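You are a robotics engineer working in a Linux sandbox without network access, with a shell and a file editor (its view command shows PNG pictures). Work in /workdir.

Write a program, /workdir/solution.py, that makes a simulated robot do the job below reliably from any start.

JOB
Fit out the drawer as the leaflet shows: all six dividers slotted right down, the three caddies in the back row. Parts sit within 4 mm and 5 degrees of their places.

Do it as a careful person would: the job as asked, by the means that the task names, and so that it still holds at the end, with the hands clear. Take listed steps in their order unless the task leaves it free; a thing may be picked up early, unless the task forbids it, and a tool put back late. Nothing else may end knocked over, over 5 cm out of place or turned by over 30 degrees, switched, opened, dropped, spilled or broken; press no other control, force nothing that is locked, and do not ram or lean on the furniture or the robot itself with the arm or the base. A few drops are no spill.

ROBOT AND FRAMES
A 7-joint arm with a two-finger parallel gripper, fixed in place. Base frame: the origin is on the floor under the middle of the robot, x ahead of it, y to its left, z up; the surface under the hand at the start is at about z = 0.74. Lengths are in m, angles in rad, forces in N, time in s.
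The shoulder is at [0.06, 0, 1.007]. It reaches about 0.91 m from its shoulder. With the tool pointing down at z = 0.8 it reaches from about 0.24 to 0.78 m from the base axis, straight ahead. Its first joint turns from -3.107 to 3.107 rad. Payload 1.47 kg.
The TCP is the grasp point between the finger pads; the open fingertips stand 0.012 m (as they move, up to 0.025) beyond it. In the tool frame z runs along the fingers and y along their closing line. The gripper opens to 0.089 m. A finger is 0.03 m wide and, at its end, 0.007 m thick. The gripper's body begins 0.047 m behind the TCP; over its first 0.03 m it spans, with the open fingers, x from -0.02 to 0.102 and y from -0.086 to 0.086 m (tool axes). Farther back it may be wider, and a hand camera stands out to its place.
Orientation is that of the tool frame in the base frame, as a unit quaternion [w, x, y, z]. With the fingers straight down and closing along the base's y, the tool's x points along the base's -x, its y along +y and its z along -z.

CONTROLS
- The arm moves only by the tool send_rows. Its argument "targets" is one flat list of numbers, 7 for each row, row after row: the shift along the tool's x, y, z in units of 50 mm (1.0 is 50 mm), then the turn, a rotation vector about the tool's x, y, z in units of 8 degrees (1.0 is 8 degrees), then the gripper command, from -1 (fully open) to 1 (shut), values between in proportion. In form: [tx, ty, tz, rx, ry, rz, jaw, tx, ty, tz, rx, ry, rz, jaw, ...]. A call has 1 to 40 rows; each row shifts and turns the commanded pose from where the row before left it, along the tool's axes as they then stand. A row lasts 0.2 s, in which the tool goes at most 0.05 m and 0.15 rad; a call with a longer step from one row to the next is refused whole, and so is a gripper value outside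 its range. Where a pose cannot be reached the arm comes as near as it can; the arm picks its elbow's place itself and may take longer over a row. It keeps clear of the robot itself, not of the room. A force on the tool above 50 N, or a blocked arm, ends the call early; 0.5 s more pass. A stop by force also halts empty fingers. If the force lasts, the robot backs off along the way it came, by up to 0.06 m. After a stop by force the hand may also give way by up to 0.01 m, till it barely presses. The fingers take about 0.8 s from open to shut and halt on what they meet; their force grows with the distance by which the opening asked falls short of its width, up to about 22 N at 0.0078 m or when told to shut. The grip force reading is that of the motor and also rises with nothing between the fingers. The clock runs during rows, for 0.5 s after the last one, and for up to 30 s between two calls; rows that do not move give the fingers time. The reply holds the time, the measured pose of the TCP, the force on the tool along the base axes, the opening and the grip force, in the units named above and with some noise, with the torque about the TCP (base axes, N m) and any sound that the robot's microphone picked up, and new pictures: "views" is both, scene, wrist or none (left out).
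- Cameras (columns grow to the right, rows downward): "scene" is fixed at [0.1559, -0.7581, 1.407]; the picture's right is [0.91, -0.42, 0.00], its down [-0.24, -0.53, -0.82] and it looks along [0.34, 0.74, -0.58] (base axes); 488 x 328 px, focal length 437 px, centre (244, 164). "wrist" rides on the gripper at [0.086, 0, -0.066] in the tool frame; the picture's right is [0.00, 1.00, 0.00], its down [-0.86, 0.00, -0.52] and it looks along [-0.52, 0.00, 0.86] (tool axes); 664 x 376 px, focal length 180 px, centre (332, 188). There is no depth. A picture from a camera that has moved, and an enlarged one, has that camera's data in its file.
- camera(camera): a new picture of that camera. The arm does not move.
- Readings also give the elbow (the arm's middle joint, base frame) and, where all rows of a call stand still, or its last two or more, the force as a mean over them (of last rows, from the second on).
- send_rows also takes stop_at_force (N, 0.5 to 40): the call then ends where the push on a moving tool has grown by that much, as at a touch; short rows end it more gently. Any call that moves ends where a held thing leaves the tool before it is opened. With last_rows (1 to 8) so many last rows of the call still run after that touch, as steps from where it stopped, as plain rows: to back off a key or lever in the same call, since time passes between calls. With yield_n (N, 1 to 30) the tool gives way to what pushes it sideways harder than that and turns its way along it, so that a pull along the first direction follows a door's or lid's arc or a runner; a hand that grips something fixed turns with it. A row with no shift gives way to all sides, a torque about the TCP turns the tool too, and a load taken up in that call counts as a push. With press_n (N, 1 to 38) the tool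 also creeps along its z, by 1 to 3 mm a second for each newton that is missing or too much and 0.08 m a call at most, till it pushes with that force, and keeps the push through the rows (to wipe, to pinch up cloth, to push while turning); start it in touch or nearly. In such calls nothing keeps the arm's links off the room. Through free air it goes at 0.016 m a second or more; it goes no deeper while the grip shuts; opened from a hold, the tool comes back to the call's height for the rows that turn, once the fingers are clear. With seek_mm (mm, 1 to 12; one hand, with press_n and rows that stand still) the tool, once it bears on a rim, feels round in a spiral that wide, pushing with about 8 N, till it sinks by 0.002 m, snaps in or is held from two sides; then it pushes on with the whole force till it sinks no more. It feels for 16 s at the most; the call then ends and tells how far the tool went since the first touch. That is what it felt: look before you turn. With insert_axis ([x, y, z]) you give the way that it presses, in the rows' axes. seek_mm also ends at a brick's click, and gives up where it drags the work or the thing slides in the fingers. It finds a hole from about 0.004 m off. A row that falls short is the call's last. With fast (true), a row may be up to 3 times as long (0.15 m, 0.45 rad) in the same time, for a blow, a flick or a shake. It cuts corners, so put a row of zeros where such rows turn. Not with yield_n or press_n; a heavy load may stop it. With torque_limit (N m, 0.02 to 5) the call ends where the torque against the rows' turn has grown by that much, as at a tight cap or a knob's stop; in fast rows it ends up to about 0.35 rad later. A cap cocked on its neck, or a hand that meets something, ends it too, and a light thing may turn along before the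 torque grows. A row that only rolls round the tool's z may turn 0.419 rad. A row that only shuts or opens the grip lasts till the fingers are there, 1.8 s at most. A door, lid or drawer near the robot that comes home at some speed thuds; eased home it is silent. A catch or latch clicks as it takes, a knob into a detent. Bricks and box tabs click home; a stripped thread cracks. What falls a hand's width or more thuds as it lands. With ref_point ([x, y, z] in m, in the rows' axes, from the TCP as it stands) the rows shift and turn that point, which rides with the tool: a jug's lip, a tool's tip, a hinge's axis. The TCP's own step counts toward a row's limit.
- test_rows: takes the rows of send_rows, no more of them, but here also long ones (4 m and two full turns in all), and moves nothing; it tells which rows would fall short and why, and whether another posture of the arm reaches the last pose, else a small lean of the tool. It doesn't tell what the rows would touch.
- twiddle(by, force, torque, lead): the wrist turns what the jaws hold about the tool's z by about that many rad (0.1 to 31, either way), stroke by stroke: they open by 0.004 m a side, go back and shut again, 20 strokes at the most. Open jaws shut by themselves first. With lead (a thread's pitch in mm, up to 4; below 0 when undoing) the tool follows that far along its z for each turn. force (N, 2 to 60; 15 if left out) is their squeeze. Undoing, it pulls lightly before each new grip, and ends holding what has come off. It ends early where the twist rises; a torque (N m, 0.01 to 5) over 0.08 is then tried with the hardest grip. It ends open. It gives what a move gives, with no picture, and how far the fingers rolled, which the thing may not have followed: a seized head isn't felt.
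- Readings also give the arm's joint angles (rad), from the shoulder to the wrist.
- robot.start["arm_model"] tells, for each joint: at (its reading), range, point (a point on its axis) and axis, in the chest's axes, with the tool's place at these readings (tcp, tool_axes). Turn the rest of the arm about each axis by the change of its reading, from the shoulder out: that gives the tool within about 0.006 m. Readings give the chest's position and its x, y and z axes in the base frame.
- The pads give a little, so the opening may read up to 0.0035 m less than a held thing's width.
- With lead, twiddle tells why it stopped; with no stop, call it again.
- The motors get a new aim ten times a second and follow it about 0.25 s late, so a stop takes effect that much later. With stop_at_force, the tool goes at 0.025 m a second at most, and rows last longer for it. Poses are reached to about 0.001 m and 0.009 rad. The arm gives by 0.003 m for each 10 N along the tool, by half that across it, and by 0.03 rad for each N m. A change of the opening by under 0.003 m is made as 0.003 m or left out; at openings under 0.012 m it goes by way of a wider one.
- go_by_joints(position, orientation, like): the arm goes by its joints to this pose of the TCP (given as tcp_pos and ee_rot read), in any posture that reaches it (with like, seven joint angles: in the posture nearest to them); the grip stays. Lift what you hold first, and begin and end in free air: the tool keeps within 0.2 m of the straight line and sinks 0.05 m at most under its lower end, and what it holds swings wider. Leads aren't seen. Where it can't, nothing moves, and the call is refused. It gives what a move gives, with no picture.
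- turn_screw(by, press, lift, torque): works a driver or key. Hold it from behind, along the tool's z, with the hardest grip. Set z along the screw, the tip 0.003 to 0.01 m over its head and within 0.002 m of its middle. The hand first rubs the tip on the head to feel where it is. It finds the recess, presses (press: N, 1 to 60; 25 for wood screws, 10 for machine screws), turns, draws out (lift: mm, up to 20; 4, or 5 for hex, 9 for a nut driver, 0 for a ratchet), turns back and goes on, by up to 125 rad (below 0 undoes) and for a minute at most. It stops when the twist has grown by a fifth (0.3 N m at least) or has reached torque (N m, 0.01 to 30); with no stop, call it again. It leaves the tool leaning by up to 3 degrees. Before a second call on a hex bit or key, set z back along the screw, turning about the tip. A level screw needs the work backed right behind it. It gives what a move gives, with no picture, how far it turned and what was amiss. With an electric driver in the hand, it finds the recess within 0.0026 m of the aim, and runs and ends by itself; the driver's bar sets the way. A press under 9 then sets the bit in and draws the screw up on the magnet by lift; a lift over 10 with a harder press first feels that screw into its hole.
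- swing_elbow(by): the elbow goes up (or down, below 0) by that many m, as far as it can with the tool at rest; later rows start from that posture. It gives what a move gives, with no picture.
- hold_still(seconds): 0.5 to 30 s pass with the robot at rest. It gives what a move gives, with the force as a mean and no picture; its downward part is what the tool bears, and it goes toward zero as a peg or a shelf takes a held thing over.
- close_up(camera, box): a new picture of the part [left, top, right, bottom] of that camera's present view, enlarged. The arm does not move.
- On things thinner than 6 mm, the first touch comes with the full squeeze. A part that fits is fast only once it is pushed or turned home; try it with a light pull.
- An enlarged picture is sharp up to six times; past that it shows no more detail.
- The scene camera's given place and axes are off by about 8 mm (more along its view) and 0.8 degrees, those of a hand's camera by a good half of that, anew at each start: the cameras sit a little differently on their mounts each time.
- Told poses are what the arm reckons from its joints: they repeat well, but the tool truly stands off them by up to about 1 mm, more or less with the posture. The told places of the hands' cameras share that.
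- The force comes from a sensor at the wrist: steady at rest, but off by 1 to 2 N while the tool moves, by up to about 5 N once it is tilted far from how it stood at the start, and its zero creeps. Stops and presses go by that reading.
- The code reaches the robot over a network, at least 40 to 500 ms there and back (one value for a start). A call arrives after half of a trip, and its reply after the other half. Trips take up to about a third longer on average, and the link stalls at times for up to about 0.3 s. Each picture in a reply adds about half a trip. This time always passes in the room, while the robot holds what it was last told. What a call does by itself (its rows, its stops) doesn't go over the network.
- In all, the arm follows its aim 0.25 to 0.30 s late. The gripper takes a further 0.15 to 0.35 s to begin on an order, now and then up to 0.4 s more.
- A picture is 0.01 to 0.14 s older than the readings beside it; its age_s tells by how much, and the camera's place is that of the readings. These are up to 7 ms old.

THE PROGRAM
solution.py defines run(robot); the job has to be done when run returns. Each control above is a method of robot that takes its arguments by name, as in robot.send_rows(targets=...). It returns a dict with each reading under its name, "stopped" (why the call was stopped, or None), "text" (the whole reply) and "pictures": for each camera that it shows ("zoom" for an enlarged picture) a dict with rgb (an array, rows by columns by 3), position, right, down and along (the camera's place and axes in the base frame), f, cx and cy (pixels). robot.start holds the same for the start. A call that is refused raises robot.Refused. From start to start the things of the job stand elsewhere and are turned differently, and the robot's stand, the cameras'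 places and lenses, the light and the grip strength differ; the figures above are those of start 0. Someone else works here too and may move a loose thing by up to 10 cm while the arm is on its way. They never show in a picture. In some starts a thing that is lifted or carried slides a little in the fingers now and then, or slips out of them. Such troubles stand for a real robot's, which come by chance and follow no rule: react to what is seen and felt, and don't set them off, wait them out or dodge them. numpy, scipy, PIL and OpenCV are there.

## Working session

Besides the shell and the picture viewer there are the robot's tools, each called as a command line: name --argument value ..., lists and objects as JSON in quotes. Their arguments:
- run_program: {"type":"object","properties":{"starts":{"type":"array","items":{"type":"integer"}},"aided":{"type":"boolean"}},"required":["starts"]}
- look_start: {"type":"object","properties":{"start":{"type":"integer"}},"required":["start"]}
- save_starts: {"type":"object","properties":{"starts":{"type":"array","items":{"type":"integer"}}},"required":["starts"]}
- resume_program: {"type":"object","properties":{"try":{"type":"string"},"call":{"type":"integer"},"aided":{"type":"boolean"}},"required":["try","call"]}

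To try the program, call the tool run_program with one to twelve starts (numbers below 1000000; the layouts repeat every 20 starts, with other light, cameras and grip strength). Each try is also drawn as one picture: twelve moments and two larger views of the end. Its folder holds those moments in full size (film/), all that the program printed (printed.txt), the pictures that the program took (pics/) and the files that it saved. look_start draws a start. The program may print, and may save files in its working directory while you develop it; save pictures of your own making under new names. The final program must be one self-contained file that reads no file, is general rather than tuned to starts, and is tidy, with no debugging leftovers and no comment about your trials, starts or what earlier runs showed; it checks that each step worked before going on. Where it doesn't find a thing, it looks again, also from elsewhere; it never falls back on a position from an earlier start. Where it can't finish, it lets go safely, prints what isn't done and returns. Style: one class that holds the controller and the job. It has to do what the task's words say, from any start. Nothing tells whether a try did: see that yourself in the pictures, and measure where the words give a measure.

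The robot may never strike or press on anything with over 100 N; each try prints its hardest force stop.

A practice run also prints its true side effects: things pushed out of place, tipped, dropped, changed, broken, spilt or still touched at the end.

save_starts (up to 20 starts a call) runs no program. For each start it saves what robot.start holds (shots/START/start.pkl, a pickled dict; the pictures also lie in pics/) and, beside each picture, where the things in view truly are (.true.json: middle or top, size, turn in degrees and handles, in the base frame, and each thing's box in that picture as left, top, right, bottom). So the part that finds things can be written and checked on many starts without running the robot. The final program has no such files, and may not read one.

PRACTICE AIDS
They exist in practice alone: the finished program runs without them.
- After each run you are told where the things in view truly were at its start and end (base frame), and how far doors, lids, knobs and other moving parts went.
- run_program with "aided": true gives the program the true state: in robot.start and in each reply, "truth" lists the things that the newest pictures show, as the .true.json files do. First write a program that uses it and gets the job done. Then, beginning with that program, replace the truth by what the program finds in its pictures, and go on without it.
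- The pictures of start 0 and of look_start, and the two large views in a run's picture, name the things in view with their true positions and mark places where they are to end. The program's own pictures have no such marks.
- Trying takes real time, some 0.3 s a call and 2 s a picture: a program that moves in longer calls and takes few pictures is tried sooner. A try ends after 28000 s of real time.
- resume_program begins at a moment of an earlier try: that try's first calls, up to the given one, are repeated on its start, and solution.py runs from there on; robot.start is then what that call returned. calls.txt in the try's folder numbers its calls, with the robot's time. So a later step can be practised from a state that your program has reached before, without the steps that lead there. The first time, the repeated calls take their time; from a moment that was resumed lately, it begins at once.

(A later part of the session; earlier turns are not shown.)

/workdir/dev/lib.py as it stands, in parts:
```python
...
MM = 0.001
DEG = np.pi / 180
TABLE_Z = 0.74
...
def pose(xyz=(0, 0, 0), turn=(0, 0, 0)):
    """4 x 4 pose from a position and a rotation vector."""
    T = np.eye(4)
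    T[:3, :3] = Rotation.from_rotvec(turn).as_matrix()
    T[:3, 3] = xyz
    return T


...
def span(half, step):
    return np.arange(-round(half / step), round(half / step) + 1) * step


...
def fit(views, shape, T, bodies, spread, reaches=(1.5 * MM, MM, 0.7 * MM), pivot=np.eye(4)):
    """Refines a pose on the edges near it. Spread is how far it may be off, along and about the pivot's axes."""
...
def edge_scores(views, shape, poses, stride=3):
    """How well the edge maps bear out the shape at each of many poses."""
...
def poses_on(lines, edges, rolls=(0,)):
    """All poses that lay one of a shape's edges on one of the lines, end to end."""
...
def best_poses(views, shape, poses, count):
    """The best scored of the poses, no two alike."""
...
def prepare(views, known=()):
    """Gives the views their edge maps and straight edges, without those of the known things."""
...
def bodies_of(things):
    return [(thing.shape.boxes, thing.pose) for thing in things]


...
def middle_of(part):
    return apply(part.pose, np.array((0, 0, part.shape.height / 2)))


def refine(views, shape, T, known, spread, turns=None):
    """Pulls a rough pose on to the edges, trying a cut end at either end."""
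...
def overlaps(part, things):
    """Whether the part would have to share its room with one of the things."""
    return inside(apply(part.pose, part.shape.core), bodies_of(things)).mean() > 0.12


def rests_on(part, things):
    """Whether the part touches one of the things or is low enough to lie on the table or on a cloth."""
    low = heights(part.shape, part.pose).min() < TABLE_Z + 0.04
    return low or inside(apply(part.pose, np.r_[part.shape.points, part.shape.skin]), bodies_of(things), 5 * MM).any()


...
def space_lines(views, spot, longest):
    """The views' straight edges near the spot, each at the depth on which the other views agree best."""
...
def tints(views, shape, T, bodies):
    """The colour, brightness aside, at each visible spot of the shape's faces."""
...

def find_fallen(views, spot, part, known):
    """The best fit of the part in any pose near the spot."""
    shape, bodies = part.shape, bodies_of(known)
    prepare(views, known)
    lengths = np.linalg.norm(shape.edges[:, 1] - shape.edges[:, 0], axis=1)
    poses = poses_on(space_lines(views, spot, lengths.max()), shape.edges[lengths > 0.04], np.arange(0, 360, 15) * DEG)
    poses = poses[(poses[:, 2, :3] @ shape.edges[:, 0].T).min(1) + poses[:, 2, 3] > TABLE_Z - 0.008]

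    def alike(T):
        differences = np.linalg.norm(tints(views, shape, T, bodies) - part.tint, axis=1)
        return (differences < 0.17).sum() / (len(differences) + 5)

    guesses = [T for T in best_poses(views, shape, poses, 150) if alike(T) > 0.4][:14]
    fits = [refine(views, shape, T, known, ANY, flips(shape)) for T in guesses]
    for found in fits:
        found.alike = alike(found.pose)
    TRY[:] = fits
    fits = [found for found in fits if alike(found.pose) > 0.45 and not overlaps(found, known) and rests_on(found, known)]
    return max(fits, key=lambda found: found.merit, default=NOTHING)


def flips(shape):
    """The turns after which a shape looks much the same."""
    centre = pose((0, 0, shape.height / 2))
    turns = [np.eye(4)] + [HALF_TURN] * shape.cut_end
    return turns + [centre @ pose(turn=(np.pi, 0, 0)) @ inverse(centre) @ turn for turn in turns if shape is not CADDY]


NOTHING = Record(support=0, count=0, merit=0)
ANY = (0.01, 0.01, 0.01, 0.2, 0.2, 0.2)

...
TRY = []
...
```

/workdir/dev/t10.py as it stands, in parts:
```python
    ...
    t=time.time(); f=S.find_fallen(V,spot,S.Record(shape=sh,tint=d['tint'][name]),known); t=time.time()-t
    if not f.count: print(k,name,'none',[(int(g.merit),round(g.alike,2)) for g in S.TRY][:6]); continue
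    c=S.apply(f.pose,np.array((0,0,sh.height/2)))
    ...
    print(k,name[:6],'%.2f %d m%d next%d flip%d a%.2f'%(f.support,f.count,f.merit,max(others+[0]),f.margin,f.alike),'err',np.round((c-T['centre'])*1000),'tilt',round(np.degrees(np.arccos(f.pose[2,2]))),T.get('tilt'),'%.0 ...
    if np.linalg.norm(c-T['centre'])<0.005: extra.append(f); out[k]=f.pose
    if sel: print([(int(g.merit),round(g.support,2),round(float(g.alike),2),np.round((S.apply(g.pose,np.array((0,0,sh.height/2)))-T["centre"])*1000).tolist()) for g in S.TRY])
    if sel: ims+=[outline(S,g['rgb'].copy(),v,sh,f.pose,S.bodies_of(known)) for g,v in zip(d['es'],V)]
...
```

View /workdir/v/a.png

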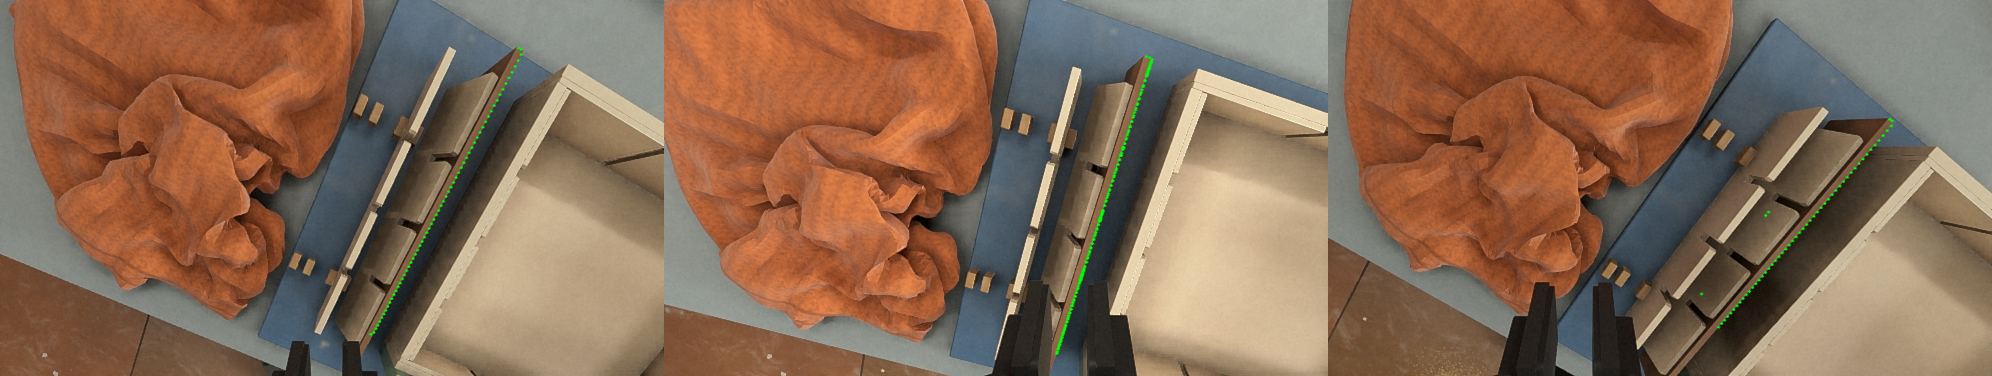

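```bash
cd /workdir/dev; python - <<'EOF'
s=open('lib.py').read()
a=s.index('def find_fallen'); b=s.index('def flips')
s=s[:a]+'''def find_fallen(views, spot, part, known):
    """The likeliest pose of the part, lying in any way near the spot, or None."""
    shape, bodies = part.shape, bodies_of(known)
    prepare(views, known)
    lengths = np.linalg.norm(shape.edges[:, 1] - shape.edges[:, 0], axis=1)
    poses = poses_on(space_lines(views, spot, lengths.max()), shape.edges[lengths > 0.04], np.arange(0, 360, 15) * DEG)
    poses = poses[(poses[:, 2, :3] @ shape.edges[:, 0].T).min(1) + poses[:, 2, 3] > TABLE_Z - 0.008]
    slides = np.array([pose((x, 0, 0)) for x in span(0.12 * shape.length, MM)])

    def alike(T):
        differences = np.linalg.norm(tints(views, shape, T, bodies) - part.tint, axis=1)
        return (differences < 0.17).sum() / (len(differences) + 5) > 0.42

    fits = []
    for T in [T for T in best_poses(views, shape, poses, 150) if alike(T)][:14]:
        T = fit(views, shape, T, bodies, ANY, (3 * MM, 2 * MM), pose((0, 0, shape.height / 2))).pose
        options = np.concatenate([T @ turn @ slides for turn in flips(shape)])
        fits.append(refine(views, shape, options[edge_scores(views, shape, options, 1).argmax()], known, ANY, flips(shape)))
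    for f in fits: f.novel = edge_scores(views, shape, f.pose[None], 1)[0]; f.ok = alike(f.pose) and not overlaps(f, known) and rests_on(f, known) #dbg
    TRY[:] = fits #dbg
    fits = [f for f in fits if f.support > 0.6 and alike(f.pose) and not overlaps(f, known) and rests_on(f, known)]
    return max(fits, key=lambda f: f.support * edge_scores(views, shape, f.pose[None], 1)[0], default=None)


'''+s[b:]
s=s.replace('NOTHING = Record(support=0, count=0, merit=0)\n','')
open('lib.py','w').write(s)
t=open('t10.py').read()
a=t.index('    if not f.count'); b=t.index('    if np.linalg.norm(c-T')
t=t[:a]+'''    if f is None: print(k,name,'none',[(int(g.merit),g.ok) for g in S.TRY][:6]); continue
    c=S.middle_of(f)
    T=min([x for g in d['es'] for x in g['truth'] if x['name'].endswith(name)],key=lambda x:np.linalg.norm(x['centre']-c))
    others=[g for g in S.TRY if np.linalg.norm(S.middle_of(g)-c)>0.008 and g.ok]
    print(k,name[:6],'%.2f %d m%d/%d nov %.2f/%.2f flip%d'%(f.support,f.count,f.merit,max([g.merit for g in others]+[0]),f.novel*f.support,max([g.novel*g.support for g in others]+[0]),f.margin),'err',np.round((c-T['centre'])*1000),'tilt',round(np.degrees(np.arccos(f.pose[2,2]))),T.get('tilt'),'%.0fs'%t)
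'''+t[b:]
t=t.replace("round(float(g.alike),2)","round(float(g.novel),2),bool(g.ok)")
open('t10.py','w').write(t)
EOF
time python t10.py
```

```text
0 short  0.87 268 m201/15 nov 0.41/0.10 flip76 err [ 0.  0. -0.] tilt 98 98 7s
1 caddy 0.86 473 m353/39 nov 0.78/0.28 flip353 err [ 0.  0. -1.] tilt 0 0 12s
2 caddy 0.78 199 m122/75 nov 0.33/0.27 flip122 err [-1. -0. -1.] tilt 92 90 11s
3 long d 0.64 154 m62/138 nov 0.44/0.42 flip23 err [-237.  -90.  -26.] tilt 56 0 11s
4 short  0.92 202 m170/0 nov 0.76/0.00 flip39 err [ 1. -0. -1.] tilt 88 90 5s
5 caddy 0.85 579 m422/72 nov 0.87/0.31 flip422 err [ 1.  0. -0.] tilt 12 12 11s
6 long d 0.89 507 m402/222 nov 1.07/0.67 flip152 err [ 0.  0. -0.] tilt 14 14 10s
7 short  0.95 211 m188/30 nov 0.32/0.10 flip81 err [-0.  1. -0.] tilt 22 22 6s
8 caddy 0.84 563 m396/31 nov 1.00/0.35 flip396 err [0. 1. 0.] tilt 0 0 10s
9 middle 0.90 553 m444/0 nov 0.73/0.00 flip221 err [ 0.  0. -0.] tilt 110 110 9s
10 short  0.94 190 m166/22 nov 0.35/0.25 flip17 err [ 0.  1. -0.] tilt 1 0 6s
11 caddy 0.78 524 m321/116 nov 0.60/0.21 flip321 err [-0.  0. -0.] tilt 29 29 12s
12 full-w 0.80 610 m388/0 nov 1.09/0.00 flip141 err [-1.  1. -1.] tilt 91 90 10s
13 short  0.74 204 m111/25 nov 0.24/0.08 flip59 err [-1.  1. -1.] tilt 90 90 4s
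14 caddy 0.70 380 m186/65 nov 0.45/0.12 flip186 err [-2.  2. -1.] tilt 55 55 9s
15 long d 0.92 602 m508/306 nov 1.05/0.70 flip219 err [-1.  1. -1.] tilt 0 0 10s
16 short  0.98 287 m275/0 nov 0.86/0.00 flip129 err [-0.  1. -1.] tilt 91 90 4s
17 caddy 0.81 430 m283/41 nov 0.59/0.18 flip283 err [-1.  1. -1.] tilt 37 36 10s
18 short  0.97 310 m290/40 nov 0.52/0.16 flip111 err [-1.  0. -0.] tilt 17 17 6s
19 caddy 0.91 619 m517/232 nov 1.00/0.61 flip517 err [-1.  0. -1.] tilt 0 0 12s
20 caddy 0.83 351 m243/108 nov 0.80/0.47 flip243 err [ 0. -0. -2.] tilt 94 94 11s
21 full-w 0.95 806 m721/0 nov 1.60/0.00 flip293 err [ 0. -0. -0.] tilt 89 89 11s
22 short  0.85 273 m196/0 nov 0.55/0.00 flip88 err [ 1. -0. -1.] tilt 86 86 6s
23 caddy 0.82 390 m265/124 nov 0.65/0.44 flip265 err [ 0. -1. -1.] tilt 93 93 12s
24 long d 0.93 569 m487/345 nov 1.09/0.76 flip189 err [-1. -0. -0.] tilt 0 0 9s
25 short  0.87 262 m198/0 nov 0.40/0.00 flip54 err [-1.  0. -1.] tilt 21 21 6s
26 caddy 0.74 345 m190/119 nov 0.65/0.42 flip190 err [-0.  0. -1.] tilt 90 90 9s
27 full-w 0.93 652 m565/202 nov 1.40/0.61 flip271 err [ 0.  1. -1.] tilt 90 90 9s
28 short  0.85 168 m120/25 nov 0.26/0.05 flip40 err [-0.  0. -2.] tilt 91 90 6s
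29 caddy 0.81 514 m338/82 nov 0.94/0.39 flip338 err [ 0.  0. -1.] tilt 17 17 8s
30 short  0.90 266 m217/41 nov 0.36/0.18 flip67 err [-1. -1.  0.] tilt 23 23 4s
31 caddy 0.87 599 m448/228 nov 0.90/0.50 flip448 err [-0. -1. -1.] tilt 0 0 9s
32 caddy 0.82 508 m344/63 nov 0.90/0.31 flip344 err [-0. -1. -1.] tilt 0 0 10s
33 caddy 0.78 276 m168/84 nov 0.57/0.36 flip168 err [ 0. -1. -1.] tilt 90 90 10s
real	5m10.173s
user	5m17.356s
sys	0m2.283s
```

```bash
cd /workdir/dev; sed -i 's/f.support > 0.6 and alike/f.support > 0.66 and alike/' lib.py; python t10.py 3 2>&1 | tail -3
```

```text
  File "/workdir/dev/show.py", line 5, in tile
    h=max(i.shape[0] for i in ims); w=max(i.shape[1] for i in ims)
ValueError: max() iterable argument is empty
```

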